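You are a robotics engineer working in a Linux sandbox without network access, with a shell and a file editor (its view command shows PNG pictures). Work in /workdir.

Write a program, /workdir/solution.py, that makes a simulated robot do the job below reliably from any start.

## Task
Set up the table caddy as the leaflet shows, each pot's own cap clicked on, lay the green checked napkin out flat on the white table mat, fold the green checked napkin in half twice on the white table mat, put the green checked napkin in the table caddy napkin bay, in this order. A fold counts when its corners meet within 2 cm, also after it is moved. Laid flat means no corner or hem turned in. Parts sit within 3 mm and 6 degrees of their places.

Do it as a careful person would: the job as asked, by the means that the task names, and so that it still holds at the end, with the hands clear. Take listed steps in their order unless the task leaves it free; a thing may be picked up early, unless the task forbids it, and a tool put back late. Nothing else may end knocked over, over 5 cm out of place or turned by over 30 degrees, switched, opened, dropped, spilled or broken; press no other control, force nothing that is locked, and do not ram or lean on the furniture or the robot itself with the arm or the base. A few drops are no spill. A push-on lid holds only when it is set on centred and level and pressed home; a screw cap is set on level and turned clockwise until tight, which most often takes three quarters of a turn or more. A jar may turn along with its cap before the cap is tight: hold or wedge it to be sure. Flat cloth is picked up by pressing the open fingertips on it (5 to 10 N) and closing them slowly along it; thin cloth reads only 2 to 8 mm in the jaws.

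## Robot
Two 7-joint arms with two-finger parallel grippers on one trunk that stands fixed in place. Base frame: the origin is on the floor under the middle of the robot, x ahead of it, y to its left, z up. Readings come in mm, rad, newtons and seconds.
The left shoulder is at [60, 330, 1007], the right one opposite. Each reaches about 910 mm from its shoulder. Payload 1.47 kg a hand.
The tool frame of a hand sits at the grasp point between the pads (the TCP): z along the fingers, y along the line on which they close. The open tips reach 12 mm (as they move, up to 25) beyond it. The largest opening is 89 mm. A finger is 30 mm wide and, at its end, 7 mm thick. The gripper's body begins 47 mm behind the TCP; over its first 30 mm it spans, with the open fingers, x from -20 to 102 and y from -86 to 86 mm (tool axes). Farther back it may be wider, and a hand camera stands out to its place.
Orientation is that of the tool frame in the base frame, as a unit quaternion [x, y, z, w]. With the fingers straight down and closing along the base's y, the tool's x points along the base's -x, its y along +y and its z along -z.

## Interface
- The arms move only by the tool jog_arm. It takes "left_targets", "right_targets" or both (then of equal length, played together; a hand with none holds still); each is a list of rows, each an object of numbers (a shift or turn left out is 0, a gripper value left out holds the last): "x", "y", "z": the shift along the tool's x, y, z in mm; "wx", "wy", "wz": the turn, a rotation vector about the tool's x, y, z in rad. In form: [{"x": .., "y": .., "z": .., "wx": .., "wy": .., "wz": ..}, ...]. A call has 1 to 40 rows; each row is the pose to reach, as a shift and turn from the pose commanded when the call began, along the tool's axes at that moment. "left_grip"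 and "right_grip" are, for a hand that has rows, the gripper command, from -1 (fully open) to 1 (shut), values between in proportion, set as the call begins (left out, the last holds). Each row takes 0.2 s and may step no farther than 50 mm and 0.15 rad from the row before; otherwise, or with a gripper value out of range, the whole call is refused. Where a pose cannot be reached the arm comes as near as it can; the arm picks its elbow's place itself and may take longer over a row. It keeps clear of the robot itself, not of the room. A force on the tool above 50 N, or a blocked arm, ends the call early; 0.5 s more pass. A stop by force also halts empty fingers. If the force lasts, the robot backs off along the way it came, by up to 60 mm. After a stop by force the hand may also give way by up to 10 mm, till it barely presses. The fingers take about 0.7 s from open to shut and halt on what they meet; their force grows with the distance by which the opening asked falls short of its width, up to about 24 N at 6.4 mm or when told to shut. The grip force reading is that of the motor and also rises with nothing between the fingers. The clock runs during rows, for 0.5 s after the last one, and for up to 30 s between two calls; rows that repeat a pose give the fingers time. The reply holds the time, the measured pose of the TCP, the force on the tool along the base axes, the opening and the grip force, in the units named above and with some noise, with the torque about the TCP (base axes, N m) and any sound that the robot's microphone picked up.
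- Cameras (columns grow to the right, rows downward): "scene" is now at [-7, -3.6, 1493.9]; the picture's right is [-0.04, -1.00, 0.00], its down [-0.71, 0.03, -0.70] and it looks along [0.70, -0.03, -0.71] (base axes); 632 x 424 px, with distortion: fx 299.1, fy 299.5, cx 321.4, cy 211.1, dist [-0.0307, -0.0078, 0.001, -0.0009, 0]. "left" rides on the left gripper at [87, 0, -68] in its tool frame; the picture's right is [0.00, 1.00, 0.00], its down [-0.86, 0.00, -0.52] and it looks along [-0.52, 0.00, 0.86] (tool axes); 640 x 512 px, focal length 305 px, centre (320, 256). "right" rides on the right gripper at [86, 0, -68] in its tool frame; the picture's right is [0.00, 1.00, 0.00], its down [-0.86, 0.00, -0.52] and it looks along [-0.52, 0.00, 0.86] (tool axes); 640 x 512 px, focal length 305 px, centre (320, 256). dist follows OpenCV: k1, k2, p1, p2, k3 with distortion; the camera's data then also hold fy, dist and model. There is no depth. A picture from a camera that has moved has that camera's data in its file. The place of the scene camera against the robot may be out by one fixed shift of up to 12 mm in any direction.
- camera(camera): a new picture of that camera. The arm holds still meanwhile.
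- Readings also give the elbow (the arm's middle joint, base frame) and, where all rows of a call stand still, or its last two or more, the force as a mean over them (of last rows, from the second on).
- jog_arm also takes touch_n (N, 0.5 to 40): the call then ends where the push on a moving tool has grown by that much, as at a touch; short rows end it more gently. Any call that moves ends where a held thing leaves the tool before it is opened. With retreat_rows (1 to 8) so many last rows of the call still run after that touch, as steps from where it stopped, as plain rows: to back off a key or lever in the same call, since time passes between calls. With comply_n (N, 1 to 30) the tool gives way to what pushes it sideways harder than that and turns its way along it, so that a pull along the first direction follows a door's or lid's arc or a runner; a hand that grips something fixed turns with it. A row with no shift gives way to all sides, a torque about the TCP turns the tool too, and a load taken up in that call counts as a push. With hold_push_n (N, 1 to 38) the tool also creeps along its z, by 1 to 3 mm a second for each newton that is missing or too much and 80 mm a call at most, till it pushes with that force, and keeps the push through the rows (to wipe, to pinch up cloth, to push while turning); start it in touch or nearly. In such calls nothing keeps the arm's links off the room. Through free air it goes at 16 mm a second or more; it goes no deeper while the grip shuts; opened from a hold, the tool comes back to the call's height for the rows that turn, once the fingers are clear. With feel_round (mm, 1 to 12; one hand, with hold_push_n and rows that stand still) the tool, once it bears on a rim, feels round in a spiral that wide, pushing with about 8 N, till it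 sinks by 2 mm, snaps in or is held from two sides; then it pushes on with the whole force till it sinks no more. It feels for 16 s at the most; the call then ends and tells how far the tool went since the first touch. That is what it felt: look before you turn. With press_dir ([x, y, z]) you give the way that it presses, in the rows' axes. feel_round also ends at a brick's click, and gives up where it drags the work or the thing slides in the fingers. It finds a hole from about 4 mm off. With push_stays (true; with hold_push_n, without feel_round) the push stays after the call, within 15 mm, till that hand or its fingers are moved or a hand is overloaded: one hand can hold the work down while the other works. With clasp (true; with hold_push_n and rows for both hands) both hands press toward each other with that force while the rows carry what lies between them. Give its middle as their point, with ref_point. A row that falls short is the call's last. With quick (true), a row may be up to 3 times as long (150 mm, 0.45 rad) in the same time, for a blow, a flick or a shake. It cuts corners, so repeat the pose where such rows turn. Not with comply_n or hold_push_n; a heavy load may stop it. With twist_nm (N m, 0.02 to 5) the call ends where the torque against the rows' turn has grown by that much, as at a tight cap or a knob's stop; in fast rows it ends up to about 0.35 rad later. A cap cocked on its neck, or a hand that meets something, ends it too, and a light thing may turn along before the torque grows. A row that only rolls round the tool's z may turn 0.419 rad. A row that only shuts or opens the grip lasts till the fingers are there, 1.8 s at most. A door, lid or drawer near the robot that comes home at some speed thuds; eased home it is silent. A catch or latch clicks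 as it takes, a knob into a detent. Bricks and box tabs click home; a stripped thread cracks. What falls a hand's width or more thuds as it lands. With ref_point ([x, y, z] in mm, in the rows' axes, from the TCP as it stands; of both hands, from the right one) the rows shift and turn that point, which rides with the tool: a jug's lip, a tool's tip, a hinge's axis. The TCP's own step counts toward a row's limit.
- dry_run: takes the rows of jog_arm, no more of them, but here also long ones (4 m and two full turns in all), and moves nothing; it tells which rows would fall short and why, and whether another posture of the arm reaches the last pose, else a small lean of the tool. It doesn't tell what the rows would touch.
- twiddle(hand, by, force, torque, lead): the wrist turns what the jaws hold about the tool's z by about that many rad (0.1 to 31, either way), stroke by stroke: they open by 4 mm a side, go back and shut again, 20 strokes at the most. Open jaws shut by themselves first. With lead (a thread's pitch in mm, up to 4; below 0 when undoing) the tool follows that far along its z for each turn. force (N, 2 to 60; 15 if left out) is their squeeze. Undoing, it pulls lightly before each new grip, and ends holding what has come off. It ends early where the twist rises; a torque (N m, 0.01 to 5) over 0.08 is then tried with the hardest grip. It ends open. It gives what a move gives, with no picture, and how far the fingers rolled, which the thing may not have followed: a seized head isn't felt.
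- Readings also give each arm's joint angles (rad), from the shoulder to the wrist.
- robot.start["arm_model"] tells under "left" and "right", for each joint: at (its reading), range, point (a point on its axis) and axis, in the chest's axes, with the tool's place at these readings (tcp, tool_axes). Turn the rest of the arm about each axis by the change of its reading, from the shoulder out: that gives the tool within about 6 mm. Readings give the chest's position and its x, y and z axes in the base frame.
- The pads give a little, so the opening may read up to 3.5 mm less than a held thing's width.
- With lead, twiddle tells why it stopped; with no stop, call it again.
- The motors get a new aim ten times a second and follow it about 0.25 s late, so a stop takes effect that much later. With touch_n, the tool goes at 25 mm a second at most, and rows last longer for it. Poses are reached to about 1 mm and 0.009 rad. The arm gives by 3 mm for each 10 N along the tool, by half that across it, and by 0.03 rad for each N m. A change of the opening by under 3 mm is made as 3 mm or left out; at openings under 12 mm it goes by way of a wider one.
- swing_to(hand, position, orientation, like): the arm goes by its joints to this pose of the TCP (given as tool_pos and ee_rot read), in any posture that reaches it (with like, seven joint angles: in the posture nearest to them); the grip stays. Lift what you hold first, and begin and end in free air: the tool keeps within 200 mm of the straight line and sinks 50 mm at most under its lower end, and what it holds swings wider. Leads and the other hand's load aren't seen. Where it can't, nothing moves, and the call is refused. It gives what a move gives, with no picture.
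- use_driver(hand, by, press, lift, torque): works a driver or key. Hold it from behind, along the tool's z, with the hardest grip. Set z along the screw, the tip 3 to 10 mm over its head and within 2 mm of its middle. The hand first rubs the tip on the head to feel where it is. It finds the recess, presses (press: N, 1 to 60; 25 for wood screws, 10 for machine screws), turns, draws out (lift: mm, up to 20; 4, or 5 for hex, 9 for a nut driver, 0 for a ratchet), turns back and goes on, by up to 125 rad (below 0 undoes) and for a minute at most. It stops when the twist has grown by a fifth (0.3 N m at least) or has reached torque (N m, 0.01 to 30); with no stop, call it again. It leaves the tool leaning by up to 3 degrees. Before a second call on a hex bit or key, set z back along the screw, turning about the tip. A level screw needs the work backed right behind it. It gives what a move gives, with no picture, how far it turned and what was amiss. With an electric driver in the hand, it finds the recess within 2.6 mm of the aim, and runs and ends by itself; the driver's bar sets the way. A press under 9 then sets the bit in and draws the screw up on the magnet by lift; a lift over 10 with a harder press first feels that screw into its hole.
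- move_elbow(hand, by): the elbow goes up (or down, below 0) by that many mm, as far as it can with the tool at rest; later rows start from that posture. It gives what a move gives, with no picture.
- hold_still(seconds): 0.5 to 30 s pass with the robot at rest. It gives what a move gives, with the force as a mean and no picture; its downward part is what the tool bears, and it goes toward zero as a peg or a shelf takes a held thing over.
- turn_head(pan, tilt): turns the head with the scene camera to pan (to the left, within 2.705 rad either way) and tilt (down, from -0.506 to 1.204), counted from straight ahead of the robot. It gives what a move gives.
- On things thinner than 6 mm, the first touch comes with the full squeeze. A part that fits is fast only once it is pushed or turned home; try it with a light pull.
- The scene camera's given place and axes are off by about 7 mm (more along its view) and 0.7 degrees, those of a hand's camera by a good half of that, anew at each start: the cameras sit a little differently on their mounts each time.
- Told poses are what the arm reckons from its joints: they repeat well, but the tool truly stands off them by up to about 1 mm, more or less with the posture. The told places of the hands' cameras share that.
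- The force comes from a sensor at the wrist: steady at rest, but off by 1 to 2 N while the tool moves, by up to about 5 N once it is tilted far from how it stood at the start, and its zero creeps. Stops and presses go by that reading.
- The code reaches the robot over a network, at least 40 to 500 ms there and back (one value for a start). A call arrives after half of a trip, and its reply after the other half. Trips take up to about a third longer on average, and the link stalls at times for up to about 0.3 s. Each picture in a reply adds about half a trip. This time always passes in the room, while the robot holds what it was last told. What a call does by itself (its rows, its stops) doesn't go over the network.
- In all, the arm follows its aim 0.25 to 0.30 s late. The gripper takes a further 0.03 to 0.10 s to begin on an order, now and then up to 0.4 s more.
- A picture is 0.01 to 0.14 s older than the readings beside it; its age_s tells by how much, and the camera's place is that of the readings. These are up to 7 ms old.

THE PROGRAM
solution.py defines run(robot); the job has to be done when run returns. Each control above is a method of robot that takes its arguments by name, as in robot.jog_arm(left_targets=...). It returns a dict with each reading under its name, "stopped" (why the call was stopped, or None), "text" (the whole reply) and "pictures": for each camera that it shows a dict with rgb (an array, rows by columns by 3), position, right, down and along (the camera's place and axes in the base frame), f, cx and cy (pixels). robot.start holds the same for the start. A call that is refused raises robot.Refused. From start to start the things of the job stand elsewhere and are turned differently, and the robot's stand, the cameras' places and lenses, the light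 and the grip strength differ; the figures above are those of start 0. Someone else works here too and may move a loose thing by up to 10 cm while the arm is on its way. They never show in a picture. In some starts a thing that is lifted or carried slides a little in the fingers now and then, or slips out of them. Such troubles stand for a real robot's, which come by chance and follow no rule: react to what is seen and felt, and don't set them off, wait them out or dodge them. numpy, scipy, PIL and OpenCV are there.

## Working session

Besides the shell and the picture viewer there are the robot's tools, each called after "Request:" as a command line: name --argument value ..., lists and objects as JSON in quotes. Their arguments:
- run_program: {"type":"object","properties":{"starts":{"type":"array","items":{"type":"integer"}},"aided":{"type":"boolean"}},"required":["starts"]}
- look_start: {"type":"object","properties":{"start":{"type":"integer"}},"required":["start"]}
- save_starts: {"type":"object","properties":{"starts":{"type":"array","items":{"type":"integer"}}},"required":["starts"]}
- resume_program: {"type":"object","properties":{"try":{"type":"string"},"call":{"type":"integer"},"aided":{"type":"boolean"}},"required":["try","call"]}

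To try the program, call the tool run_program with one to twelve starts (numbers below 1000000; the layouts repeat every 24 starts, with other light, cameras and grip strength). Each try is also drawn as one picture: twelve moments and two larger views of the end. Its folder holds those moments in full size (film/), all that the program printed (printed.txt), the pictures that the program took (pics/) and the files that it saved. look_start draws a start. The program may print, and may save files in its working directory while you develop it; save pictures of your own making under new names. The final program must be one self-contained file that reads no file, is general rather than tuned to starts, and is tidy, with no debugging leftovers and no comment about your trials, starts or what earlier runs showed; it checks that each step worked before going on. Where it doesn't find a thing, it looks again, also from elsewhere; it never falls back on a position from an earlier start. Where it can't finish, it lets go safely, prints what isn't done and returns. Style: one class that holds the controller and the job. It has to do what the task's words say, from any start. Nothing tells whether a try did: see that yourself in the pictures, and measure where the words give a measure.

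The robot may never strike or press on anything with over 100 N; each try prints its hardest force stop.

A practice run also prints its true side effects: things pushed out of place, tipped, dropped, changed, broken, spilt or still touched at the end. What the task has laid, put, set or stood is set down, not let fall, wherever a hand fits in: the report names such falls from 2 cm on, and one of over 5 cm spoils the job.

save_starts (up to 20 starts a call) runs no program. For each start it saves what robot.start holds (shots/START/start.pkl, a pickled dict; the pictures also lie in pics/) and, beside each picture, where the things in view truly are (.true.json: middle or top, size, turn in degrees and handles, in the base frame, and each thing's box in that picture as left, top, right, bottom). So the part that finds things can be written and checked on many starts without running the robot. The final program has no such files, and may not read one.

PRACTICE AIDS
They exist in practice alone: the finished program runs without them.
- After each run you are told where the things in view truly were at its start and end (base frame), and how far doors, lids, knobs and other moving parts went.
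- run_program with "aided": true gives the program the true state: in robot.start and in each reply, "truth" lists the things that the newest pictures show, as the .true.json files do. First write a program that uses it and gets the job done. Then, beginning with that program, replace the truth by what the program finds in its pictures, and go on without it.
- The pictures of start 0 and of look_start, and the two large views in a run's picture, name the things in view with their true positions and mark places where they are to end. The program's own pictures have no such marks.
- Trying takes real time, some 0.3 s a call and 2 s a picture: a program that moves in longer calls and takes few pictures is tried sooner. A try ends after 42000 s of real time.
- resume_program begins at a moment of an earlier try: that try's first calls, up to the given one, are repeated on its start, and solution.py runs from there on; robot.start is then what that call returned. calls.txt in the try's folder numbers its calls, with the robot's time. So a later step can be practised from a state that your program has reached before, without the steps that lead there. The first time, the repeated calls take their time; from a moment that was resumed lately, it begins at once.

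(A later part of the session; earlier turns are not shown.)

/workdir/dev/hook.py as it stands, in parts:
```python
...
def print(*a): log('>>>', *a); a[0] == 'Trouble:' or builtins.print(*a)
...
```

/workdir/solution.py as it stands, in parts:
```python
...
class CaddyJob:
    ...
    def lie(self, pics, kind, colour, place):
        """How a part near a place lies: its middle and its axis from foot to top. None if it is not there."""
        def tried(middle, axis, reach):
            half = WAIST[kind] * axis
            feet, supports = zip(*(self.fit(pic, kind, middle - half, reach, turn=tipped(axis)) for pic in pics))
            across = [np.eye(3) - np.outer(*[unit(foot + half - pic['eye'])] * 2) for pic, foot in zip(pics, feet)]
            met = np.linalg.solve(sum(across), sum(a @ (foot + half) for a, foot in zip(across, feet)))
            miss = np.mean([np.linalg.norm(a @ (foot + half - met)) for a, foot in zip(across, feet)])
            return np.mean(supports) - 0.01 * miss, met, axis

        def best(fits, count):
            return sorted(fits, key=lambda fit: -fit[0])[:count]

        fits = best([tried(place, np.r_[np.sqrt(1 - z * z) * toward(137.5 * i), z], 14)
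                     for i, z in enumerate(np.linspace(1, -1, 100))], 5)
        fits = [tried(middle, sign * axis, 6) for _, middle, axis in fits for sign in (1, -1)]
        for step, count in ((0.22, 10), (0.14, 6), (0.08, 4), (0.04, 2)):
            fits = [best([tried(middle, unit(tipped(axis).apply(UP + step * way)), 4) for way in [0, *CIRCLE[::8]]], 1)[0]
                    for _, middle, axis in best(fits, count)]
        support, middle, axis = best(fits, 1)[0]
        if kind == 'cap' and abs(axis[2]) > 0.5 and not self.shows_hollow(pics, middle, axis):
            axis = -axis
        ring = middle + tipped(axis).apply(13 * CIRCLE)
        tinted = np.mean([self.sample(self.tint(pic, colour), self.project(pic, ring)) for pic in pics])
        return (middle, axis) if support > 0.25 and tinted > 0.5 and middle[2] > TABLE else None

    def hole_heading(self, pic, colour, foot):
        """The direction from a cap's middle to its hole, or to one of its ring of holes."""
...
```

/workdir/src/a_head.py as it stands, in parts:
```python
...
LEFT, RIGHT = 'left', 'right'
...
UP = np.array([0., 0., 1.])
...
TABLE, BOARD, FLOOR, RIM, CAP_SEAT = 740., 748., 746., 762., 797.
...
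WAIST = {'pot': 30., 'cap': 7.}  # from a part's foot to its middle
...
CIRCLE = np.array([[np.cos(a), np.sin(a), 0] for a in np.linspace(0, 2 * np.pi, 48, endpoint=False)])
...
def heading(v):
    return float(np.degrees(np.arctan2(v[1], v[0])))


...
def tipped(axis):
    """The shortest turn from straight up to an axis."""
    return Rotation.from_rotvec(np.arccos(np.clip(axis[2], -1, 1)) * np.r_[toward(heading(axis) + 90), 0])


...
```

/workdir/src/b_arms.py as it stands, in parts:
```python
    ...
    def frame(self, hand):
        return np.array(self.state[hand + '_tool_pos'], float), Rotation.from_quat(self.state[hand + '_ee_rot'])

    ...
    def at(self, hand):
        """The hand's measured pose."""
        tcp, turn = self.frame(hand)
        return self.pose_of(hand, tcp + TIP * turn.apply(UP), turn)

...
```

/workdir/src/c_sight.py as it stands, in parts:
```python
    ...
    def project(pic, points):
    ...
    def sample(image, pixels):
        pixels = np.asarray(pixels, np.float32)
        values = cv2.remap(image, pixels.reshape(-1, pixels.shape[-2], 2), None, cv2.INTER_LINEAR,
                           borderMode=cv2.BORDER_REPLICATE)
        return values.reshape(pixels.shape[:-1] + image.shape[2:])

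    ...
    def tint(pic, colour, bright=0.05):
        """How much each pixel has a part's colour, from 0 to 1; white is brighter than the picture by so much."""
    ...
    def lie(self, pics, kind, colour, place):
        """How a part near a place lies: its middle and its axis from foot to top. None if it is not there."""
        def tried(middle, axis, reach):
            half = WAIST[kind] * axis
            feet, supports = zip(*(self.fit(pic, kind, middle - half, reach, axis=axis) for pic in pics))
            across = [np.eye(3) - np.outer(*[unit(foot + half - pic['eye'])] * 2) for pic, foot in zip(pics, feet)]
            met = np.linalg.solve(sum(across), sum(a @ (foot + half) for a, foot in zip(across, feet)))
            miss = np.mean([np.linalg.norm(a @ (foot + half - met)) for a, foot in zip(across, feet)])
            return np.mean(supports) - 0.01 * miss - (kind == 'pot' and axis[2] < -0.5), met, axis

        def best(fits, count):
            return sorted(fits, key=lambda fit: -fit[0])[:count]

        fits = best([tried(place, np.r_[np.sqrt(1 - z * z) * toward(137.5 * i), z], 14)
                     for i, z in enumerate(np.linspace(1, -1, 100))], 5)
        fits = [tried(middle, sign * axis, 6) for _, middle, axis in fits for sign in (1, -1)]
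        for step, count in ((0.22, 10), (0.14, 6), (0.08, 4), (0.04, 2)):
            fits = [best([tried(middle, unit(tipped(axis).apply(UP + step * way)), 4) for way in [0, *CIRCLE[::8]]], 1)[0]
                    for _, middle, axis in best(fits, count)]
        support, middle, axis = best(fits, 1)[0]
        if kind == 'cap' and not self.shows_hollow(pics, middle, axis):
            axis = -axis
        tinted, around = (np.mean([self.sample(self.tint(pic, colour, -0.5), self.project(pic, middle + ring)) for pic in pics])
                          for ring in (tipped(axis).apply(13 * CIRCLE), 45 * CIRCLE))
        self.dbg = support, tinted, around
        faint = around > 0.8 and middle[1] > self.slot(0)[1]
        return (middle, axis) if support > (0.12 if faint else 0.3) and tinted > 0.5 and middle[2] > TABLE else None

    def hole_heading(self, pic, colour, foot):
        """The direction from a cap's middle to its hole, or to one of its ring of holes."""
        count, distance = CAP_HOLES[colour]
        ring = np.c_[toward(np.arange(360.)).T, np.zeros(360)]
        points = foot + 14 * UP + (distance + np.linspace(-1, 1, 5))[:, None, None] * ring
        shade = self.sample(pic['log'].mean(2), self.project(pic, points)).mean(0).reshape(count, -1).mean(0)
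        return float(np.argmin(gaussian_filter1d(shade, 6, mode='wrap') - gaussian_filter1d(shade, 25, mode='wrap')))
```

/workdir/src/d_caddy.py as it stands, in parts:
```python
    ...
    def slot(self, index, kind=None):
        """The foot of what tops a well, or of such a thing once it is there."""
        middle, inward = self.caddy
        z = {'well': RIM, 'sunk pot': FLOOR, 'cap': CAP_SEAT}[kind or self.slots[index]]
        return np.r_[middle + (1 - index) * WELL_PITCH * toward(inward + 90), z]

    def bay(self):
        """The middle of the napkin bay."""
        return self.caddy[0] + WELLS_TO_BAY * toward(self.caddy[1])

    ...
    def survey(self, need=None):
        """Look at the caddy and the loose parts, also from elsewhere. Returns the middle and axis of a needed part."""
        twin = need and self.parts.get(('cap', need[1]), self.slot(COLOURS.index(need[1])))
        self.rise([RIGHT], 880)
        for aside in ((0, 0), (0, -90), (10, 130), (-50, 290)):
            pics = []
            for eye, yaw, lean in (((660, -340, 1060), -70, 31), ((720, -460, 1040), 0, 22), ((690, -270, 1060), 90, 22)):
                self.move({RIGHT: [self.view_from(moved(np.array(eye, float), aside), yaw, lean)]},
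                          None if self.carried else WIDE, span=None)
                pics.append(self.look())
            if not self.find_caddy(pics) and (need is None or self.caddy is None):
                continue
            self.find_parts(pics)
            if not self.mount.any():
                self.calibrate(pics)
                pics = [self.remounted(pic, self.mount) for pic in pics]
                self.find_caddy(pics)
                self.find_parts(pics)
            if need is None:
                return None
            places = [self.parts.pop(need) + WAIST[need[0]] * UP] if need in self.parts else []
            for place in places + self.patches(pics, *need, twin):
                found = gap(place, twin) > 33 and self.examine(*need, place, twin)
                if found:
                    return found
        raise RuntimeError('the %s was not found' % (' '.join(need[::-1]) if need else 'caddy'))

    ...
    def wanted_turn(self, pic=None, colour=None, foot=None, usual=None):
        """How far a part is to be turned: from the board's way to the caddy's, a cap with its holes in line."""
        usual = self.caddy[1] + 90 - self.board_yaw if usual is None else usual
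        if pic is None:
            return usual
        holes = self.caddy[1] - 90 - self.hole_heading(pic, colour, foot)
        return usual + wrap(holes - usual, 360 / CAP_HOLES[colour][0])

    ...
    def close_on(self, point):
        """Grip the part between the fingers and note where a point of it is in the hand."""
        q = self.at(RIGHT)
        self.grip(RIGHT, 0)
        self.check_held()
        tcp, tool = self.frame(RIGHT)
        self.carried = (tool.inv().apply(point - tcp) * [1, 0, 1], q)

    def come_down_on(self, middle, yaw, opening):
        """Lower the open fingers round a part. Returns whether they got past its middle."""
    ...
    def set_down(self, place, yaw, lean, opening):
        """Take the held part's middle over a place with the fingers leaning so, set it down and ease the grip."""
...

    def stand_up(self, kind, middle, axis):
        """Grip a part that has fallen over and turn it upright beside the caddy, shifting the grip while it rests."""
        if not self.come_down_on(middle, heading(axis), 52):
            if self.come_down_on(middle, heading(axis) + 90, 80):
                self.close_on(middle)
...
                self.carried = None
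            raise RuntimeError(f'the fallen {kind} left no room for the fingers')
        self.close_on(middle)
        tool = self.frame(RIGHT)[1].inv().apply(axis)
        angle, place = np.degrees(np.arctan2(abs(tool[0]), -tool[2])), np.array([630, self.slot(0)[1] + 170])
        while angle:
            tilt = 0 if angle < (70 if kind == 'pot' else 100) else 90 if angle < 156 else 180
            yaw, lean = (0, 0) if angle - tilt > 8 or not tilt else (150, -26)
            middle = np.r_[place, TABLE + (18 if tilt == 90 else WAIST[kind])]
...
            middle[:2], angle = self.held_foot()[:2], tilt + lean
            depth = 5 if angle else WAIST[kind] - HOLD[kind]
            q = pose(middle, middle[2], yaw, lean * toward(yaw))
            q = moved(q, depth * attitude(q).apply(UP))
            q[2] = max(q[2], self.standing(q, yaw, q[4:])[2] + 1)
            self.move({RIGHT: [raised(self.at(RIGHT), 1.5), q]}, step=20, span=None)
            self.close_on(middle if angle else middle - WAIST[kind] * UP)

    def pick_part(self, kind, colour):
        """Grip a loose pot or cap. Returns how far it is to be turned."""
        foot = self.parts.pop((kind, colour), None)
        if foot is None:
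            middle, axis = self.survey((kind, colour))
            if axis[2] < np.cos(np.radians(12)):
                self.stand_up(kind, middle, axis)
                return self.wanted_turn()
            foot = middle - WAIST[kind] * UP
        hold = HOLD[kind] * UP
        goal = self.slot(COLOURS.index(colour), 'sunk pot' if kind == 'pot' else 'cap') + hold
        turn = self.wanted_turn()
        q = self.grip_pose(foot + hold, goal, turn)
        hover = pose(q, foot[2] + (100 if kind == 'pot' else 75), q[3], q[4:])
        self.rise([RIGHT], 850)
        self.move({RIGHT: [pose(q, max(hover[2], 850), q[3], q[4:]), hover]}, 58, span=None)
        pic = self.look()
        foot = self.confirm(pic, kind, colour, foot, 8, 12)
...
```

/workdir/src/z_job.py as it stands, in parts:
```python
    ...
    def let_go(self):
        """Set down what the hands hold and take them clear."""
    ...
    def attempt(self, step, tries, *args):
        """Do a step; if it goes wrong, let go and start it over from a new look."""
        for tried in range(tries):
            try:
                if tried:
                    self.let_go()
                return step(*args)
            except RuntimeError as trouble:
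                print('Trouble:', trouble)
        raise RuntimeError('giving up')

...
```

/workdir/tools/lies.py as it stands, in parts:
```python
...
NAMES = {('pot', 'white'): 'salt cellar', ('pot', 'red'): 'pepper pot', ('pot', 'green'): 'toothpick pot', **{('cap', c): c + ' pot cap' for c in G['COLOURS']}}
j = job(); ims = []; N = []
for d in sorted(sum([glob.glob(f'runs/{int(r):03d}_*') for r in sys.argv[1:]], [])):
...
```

```bash
cd /workdir; python3 - <<'E'
p='src/c_sight.py'; s=open(p).read()
a=s.index("        tinted, around ="); b=s.index("    def hole_heading")
s=s[:a]+'''        ring = middle + tipped(axis).apply(13 * CIRCLE)
        tinted = np.mean([self.sample(self.tint(pic, colour, -0.5), self.project(pic, ring)) for pic in pics])
        return (middle, axis) if support > 0.3 and tinted > 0.5 and middle[2] > TABLE else None

'''+s[b:]
open(p,'w').write(s)
p='src/d_caddy.py'; s=open(p).read()
a=s.index("    def stand_up("); b=s.index("        while angle:")
s=s[:a]+'''    def take_stray(self, kind, middle, axis):
        """Grip a part that has strayed from its place; one that has fallen over is turned upright."""
        standing = abs(axis[2]) > 0.97
        if not any(self.come_down_on(middle, yaw, 52) for yaw in ((0, 90, 45, -45) if standing else [heading(axis)])):
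            if self.come_down_on(middle, heading(axis) + 90, 80):
                self.close_on(middle)
                self.set_down(np.r_[self.bay() - (30, 0), FLOOR + 18], 0, 0, 80)
                self.carried = None
            raise RuntimeError(f'the fallen {kind} left no room for the fingers')
        if standing and axis[2] > 0:
            return self.close_on(middle - WAIST[kind] * UP)
        self.close_on(middle)
        x, _, z = self.frame(RIGHT)[1].inv().apply(-UP if standing else axis)
        self.stand_up(kind, 90 + heading((x, z)))

    def stand_up(self, kind, angle):
        """Turn the held part, whose top is so far off the wrist's way, upright; the grip shifts while it rests on the mat."""
        place = np.array([630, self.slot(0)[1] + 170])
'''+s[b:]
s=s.replace("""            middle, axis = self.survey((kind, colour))
            if axis[2] < np.cos(np.radians(12)):
                self.stand_up(kind, middle, axis)
                return self.wanted_turn()
            foot = middle - WAIST[kind] * UP
""","""            self.take_stray(kind, *self.survey((kind, colour)))
            return self.caddy[1] + 90 - self.at(RIGHT)[3]
""")
s=s.replace("""                if found:
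                    return found
        raise RuntimeError('the %s was not found' % (' '.join(need[::-1]) if need else 'caddy'))""","""                if found:
                    return found
        raise LookupError('the %s was not found' % (' '.join(need[::-1]) if need else 'caddy'))""") if 0 else s
open(p,'w').write(s)
p='src/z_job.py'; s=open(p).read()
s=s.replace("""        for tried in range(tries):
            try:
                if tried:
                    self.let_go()
                return step(*args)
            except RuntimeError as trouble:
                print('Trouble:', trouble)
        raise""","""        troubles = []
        while len(troubles) < tries and sum('not found' in trouble for trouble in troubles) < 2:
            try:
                if troubles:
                    self.let_go()
                return step(*args)
            except RuntimeError as trouble:
                print('Trouble:', trouble)
                troubles.append(str(trouble))
        raise""")
open(p,'w').write(s)
p='tools/lies.py'; s=open(p).read()
s=s.replace("j = job();","j = job(); j.dbg = (0, 0, 0);")
open(p,'w').write(s)
E
sed -n '/def stand_up/,/def pick_part/p' src/d_caddy.py; python3 -c "
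import numpy as np
h=lambda v: np.degrees(np.arctan2(v[1],v[0]))
for x,z in ((0,-1),(1,0),(0,1),(-.1,1),(-.1,-1),(.44,.9)): print(90+h((x,z)), end=' ')"
```

```text
    def stand_up(self, kind, angle):
        """Turn the held part, whose top is so far off the wrist's way, upright; the grip shifts while it rests on the mat."""
        place = np.array([630, self.slot(0)[1] + 170])
        while angle:
            tilt = 0 if angle < (70 if kind == 'pot' else 100) else 90 if angle < 156 else 180
            yaw, lean = (0, 0) if angle - tilt > 8 or not tilt else (150, -26)
            middle = np.r_[place, TABLE + (18 if tilt == 90 else WAIST[kind])]
            self.set_down(middle, yaw, min(angle - tilt - 5 * (tilt == 90), 70), 46)
            middle[:2], angle = self.held_foot()[:2], tilt + lean
            depth = 5 if angle else WAIST[kind] - HOLD[kind]
            q = pose(middle, middle[2], yaw, lean * toward(yaw))
            q = moved(q, depth * attitude(q).apply(UP))
            q[2] = max(q[2], self.standing(q, yaw, q[4:])[2] + 1)
            self.move({RIGHT: [raised(self.at(RIGHT), 1.5), q]}, step=20, span=None)
            self.close_on(middle if angle else middle - WAIST[kind] * UP)

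    def pick_part(self, kind, colour):
0.0 90.0 180.0 185.71059313749964 -5.710593137499643 153.94650468950906 
```

```bash
cd /workdir; cat tools/folds.py; python3 tools/folds.py fold2 31 32; python3 tools/folds.py end 28 29 31
```

```text
import sys,glob,re,numpy as np,cv2
sys.path.insert(0,'/workdir/tools'); import offline as O
tag=sys.argv[1]; rows=[]; last={}
mr=cv2.minAreaRect
def spy(r): last['rim']=r; return mr(r)
for run in sys.argv[2:]:
  for f in sorted(glob.glob(f'/workdir/runs/{int(run):03d}_*/p*_{tag}.pkl')):
    j=O.job(); pic,t=O.pic(j,f)
    if t is None: continue
    K=np.array(t['own_corners']); D=np.linalg.norm(K[:,None]-K[None],axis=2)
    key=min(max(D[0,1],D[2,3]),max(D[0,3],D[1,2])) if tag=='fold1' else D.max()
    if key>60: continue
    o,hid=j.green_outline(pic); cv2.minAreaRect=spy
    try: j.check_fold(pic,o,752 if tag=='end' else 745,999,99)
    except RuntimeError: pass
    cv2.minAreaRect=mr; rim=last['rim']; box=mr(rim); P=cv2.boxPoints(box); cuts=np.linalg.norm(P[:,None]-rim,axis=2).min(1)
    rows.append((key,f"{key:.0f}:{min(box[1]):.0f}x{max(box[1]):.0f}c{cuts.max():.0f}"))
print(' '.join(r for k,r in sorted(rows)))
7:170x171c8 7:167x170c9 7:167x171c6 7:170x172c5 7:168x169c7 8:170x173c9 8:168x168c8 9:167x172c8 10:169x169c6 11:168x168c6 12:169x170c6 14:169x170c6 15:169x169c8 17:168x168c6 20:172x174c12 20:172x174c13 22:168x174c13 22:169x172c9 24:170x172c11 24:170x174c15 25:165x174c11 36:191x192c61 41:179x187c24 45:172x188c25 45:182x185c26 47:172x180c39 51:179x186c22 51:171x180c18 58:182x198c55 58:177x178c23 59:174x188c24
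8:170x171c7 9:171x174c8 10:172x178c9 10:172x173c6 11:171x175c8 11:172x178c10 12:172x173c8 12:172x177c10 14:173x174c8 14:175x179c11 15:171x184c14 17:172x178c10 18:174x176c10 20:172x180c10 23:176x180c14 44:167x174c26 58:182x204c36
```

```bash
cd /workdir && ls && wc -l src/*.py && cat tools/build.sh
```

```text
__pycache__
dev
old
pics
runs
shots
solution.py
src
start0
tools
view
  122 src/a_head.py
  144 src/b_arms.py
  210 src/c_sight.py
  357 src/d_caddy.py
  150 src/e_cloth_sight.py
  105 src/f_cloth_hands.py
  277 src/g_napkin.py
   64 src/z_job.py
 1429 total
# build.sh [final | extra dev files...]
cd /workdir
if [ "$1" = final ]; then cat src/*.py > solution.py; else cat src/*.py dev/hook.py "$@" > solution.py; fi
python3 -m py_compile solution.py && wc -l solution.py
```

```bash
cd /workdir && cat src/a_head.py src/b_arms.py
```

```text
"""Set up the table caddy, then spread the napkin, fold it twice and lay it in the caddy's bay.

Lengths are in mm and angles in degrees, in the robot's base frame. A hand's pose is
[x, y, z, yaw, lean x, lean y]: the place of its closed fingertips, the heading of its camera
side, and the way and angle that the fingers point off straight down.
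"""
from contextlib import suppress

import cv2
import numpy as np
from scipy.ndimage import gaussian_filter1d, median_filter
from scipy.optimize import least_squares
from scipy.spatial.transform import Rotation

STEPS = ('set up the caddy', 'lay the napkin flat', 'fold it twice', 'put it in its bay')

LEFT, RIGHT = 'left', 'right'
HANDS = (LEFT, RIGHT)
SIDE = {LEFT: 1, RIGHT: -1}
SHOULDER = {LEFT: np.array([60., 330., 1007.]), RIGHT: np.array([60., -330., 1007.])}
UPPER_ARM, FOREARM, WRIST_OFFSET, WRIST_TO_TIP = 297.7, 351.2, 76., 271.
TIP = 24.                        # from the TCP to the closed fingertips
CAMERA = np.array([86., 0., -68. - TIP])
WIDE = 89.
PARK = {LEFT: (680, 390, 900), RIGHT: (600, -330, 960)}
UP = np.array([0., 0., 1.])

# Heights of the table, the parts board, the caddy's floor, its wells' rim and a fitted cap's foot.
TABLE, BOARD, FLOOR, RIM, CAP_SEAT = 740., 748., 746., 762., 797.
WELL_PITCH, WELLS_TO_BAY, BAY = 66., 134., 200.
MAT, NAPKIN, STRIPE = 380., 333., 9.         # the mat's and the napkin's side, a pale stripe's width
HALF = NAPKIN / 2
COLOURS = ('white', 'red', 'green')          # salt, pepper, picks: the leaflet's order, left to right
CAP_HOLES = {'white': (8, 7.3), 'red': (8, 7.3), 'green': (1, 9.)}   # count, distance from the middle

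# Taking a hem by its faces: how far it hangs over the table's edge, and how the hands come at it.
OVERHANG, SCOOP_TILT, SCOOP_OPENING = 23., 50, 52
SPLAY = {LEFT: 0, RIGHT: 16}
SCOOP_POSTURE = {LEFT: [1.1, 0.6, -0.7, 2.6, 0.1, -0.7], RIGHT: [1.2, 0.6, -0.55, 2.5, 0., -0.7]}
LOWER_TIP = [(-35, 30), (-35, -32), (-15, -28), (-5, -16), (-4, 4)]   # its way, from the table's edge
PULL_ASIDE, FOLD_SLANT, SIDE_OVERHANG = 8., 2., 20.
TAB_FALL = 30.5                  # how far beyond the fingertips such a hem comes to lie

# Round things as convex pieces, each a list of rings (radius, height).
NECK = [[(15, 49.8), (15, 58.4), (13.6, 60)], [(11.9, 60)]]
SHAPES = {
    'pot': [[(17.4, 0), (17.9, 1), (17.9, 49.8)]] + NECK,
    'sunk pot': [[(17.9, RIM - FLOOR), (17.9, 49.8)]] + NECK,
    'cap': [[(18, 0), (17.6, 12.1), (16.1, 14)], [(16.1, 14)]],
    'well': [[(18.6, 0)]],
}
WAIST = {'pot': 30., 'cap': 7.}  # from a part's foot to its middle
HOLD = {'pot': 27., 'cap': 2.}   # and to the fingertips that hold it
YAWS = (-70, 150)                # the hand's headings at the wells
CIRCLE = np.array([[np.cos(a), np.sin(a), 0] for a in np.linspace(0, 2 * np.pi, 48, endpoint=False)])

# The table as a grid of places to search.
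CELL = 2.
GRID = np.stack(np.meshgrid(np.arange(440, 1020, CELL), np.arange(-680, 560, CELL), indexing='ij'), -1)


def unit(v):
    return np.asarray(v, float) / max(np.linalg.norm(v), 1e-9)


def gap(a, b):
    """Distance between two places, seen from above."""
    return float(np.hypot(a[0] - b[0], a[1] - b[1]))


def heading(v):
    return float(np.degrees(np.arctan2(v[1], v[0])))


def toward(angle):
    return np.array([np.cos(np.radians(angle)), np.sin(np.radians(angle))])


def wrap(angle, period=360):
    return (angle + period / 2) % period - period / 2


def tipped(axis):
    """The shortest turn from straight up to an axis."""
    return Rotation.from_rotvec(np.arccos(np.clip(axis[2], -1, 1)) * np.r_[toward(heading(axis) + 90), 0])


def pose(xy, z, yaw, lean=(0, 0)):
    return np.array([xy[0], xy[1], z, yaw, lean[0], lean[1]], float)


def moved(q, shift):
    return q + np.r_[shift, np.zeros(len(q) - len(shift))]


def raised(q, dz):
    return moved(q, dz * UP)


def attitude(q):
    """The tool frame's orientation at a pose."""
    return (Rotation.from_rotvec([q[5], -q[4], 0], degrees=True)
            * Rotation.from_euler('xz', [180, q[3]], degrees=True))


class CaddyJob:
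    """Drives both arms through the job. A step that goes wrong raises RuntimeError and is tried again."""

    def __init__(self, robot):
        self.robot = robot
        self.state = dict(robot.start)
        self.done = 0                    # how many of the job's steps are done
        self.heard_snap = False
        self.mount = np.zeros(6)         # how the right camera sits off its told place
        self.caddy = None                # (middle well, heading from the wells into the bay)
        self.slots = ['well'] * 3        # what tops each well: 'well', 'sunk pot' or 'cap'
        self.parts = {}                  # (kind, colour): foot of a part that is still loose
        self.board_yaw = 0.
        self.carried = None              # (foot in the tool frame, where it was taken from)
        self.mat = self.edge = None      # the mat's middle, the x of the table's front edge
        self.napkin = None               # its corners as last seen: near and far, each left and right
        self.relays = 0                  # how often in a row it was laid again from its near corners

    # ------------------------------------------------------------------ arms

    def call(self, name, **args):
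        try:
            reply = getattr(self.robot, name)(**args)
        except self.robot.Refused as refusal:
            raise RuntimeError(f'{name} was refused: {refusal}') from refusal
        self.state.update(reply)
        self.heard_snap |= any('heard' in line and ('snap' in line or 'click' in line)
                               for line in reply['text'].splitlines())
        return reply

    def frame(self, hand):
        return np.array(self.state[hand + '_tool_pos'], float), Rotation.from_quat(self.state[hand + '_ee_rot'])

    def width(self, hand):
        return self.state[hand + '_grip_width']

    def at(self, hand):
        """The hand's measured pose."""
        tcp, turn = self.frame(hand)
        return self.pose_of(hand, tcp + TIP * turn.apply(UP), turn)

    @staticmethod
    def pose_of(hand, tip, turn):
        """The pose with the fingertips at a place and the tool frame turned so."""
        fingers = turn.apply(UP)
        lean = unit(fingers[:2]) * np.degrees(np.arccos(np.clip(-fingers[2], -1, 1)))
        upright = Rotation.from_rotvec([lean[1], -lean[0], 0], degrees=True).inv() * turn
        outward = heading(tip - SHOULDER[hand])
        return pose(tip, tip[2], outward + wrap(heading(upright.apply([1, 0, 0])) - outward), lean)

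    @staticmethod
    def posture(hand, q):
        """How far the wrist is from the shoulder at a pose, and how far the upper arm tips forward."""
        fingers = attitude(q).apply(UP)
        wrist = q[:3] - WRIST_TO_TIP * fingers - SHOULDER[hand]
        wrist -= WRIST_OFFSET * unit(wrist - fingers * (wrist @ fingers))
        span = np.linalg.norm(wrist)
        bend = (UPPER_ARM ** 2 + span ** 2 - FOREARM ** 2) / (2 * UPPER_ARM * span)
        return span, np.degrees(np.arccos(wrist[2] / span) - np.arccos(np.clip(bend, -1, 1)))

    def within_reach(self, hand, q, span):
        """The pose, leant outward till the arm reaches it or inward till the elbow stays in front."""
        if span is None:
            return q
        q = q.copy()
        offset = q[:3] - SHOULDER[hand]
        outward = unit(offset[:2])
        most = 74 + heading([np.linalg.norm(offset[:2]), offset[2]])
        while self.posture(hand, q)[0] > span and q[4:] @ outward < most:
            q[4:] += 0.5 * outward
        while self.posture(hand, q)[1] < 26.2 and self.posture(hand, q)[0] < span - 3 and q[4:] @ outward > -40:
            q[4:] -= 0.5 * outward
        return q

    def rows_along(self, paths, step, span):
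        """Tool frames, a row apart, along each hand's list of poses; span None keeps their leans."""
        def frames(poses):
            return {h: (q[:3] - TIP * attitude(q).apply(UP), attitude(q)) for h, q in poses.items()}

        def pieces(a, b, length, angle):
            return int(np.ceil(max(max(np.linalg.norm(b[h][0] - a[h][0]) / length,
                                       (a[h][1].inv() * b[h][1]).magnitude() / angle, 1e-6) for h in a)))

        here = {h: self.at(h) for h in paths}
        knots = [{h: self.frame(h) for h in paths}]
        for leg in zip(*paths.values()):
            there = {h: self.within_reach(h, q, span) for h, q in zip(paths, leg)}
            count = max(pieces(frames(here), frames(there), step, 0.14),
                        *(int(abs(there[h][3] - here[h][3]) / 8) + 1 for h in paths))
            knots += [frames({h: self.within_reach(h, here[h] + (there[h] - here[h]) * i / count, span and span + 15)
                              for h in paths}) for i in range(1, count)] + [frames(there)]
            here = there
        rows = []
        for a, b in zip(knots, knots[1:]):
            count = pieces(a, b, min(49, 1.3 * step), 0.147)
            rows += [{h: (a[h][0] + (b[h][0] - a[h][0]) * i / count,
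                          a[h][1] * Rotation.from_rotvec((a[h][1].inv() * b[h][1]).as_rotvec() * i / count))
                      for h in paths} for i in range(1, count + 1)]
        return rows

    def jog(self, rows, grip, **options):
        """Play rows of tool frames in one call; grip is the opening that all its hands take."""
        for hand in rows[0]:
            tcp, turn = self.frame(hand)
            steps = [np.r_[turn.inv().apply(row[hand][0] - tcp), (turn.inv() * row[hand][1]).as_rotvec()] for row in rows]
            options[hand + '_targets'] = [dict(zip(('x', 'y', 'z', 'wx', 'wy', 'wz'), s.tolist())) for s in steps]
            if grip is not None:
                options[hand + '_grip'] = 1 - 2 * grip / WIDE
        return self.call('jog_arm', **options)['stopped']

    def move(self, paths, grip=None, step=48, span=605, wait=0, **options):
        """Take the hands through their poses in free air, after so many rows of waiting for the grip."""
        rows = [{h: self.frame(h) for h in paths}] * wait + self.rows_along(paths, step, span)
        for first in range(0, max(len(rows) - 1, 1), 39):
            stopped = self.jog(rows[first:first + 40], grip, **options)
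            if stopped:
                raise RuntimeError(f'a move was stopped: {stopped}')
        if any(np.linalg.norm(self.frame(h)[0] - rows[-1][h][0]) > 30 for h in paths):
            raise RuntimeError('a move fell short')

    def shift(self, shifts, rows=1, grip=None, **options):
        """Shift the hands in straight lines; returns why the call ended early, if it did."""
        start = {h: self.frame(h) for h in shifts}
        return self.jog([{h: (start[h][0] + np.asarray(shifts[h], float) * i / rows, start[h][1]) for h in shifts}
                         for i in range(1, rows + 1)], grip, **options)

    def grip(self, hand, opening):
        self.shift({hand: 0 * UP}, grip=opening)

    def rise(self, hands, z, grip=None):
        """Take the hands straight up to at least this height."""
        for _ in range(3):
            lacking = {h: max(z - self.at(h)[2], 0) * UP for h in hands}
            most = max(shift[2] for shift in lacking.values())
            if most < 5 or not self.shift(lacking, int(most / 40) + 1, grip):
                return

    def press_down(self, hand):
        """Straight down, in the hand's tool axes."""
        return self.frame(hand)[1].inv().apply(-UP).tolist()

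    def swing(self, hand, q, like=None):
        """Go to a pose by the joints, ending near the given joint angles, else with the elbow up and in front."""
        if like is None:
            q = self.within_reach(hand, q, 605)
            outward = heading(q[:3] - SHOULDER[hand])
            like = [-SIDE[hand] * np.radians(outward), 0.4, 0, 1.4, 0, 1.0, SIDE[hand] * np.radians(wrap(q[3] - outward))]
        try:
            self.call('swing_to', hand=hand, position=(q[:3] - TIP * attitude(q).apply(UP)).tolist(),
                      orientation=attitude(q).as_quat().tolist(), like=like)
        except RuntimeError:
            self.move({hand: [q]}, span=None)

    def park(self, hand):
        self.swing(hand, pose(PARK[hand], PARK[hand][2], 0))

    def withdraw(self, hand):
        """Open the hand and take it out of the way."""
        self.grip(hand, 58)
        self.rise([hand], 880)
        self.park(hand)
```

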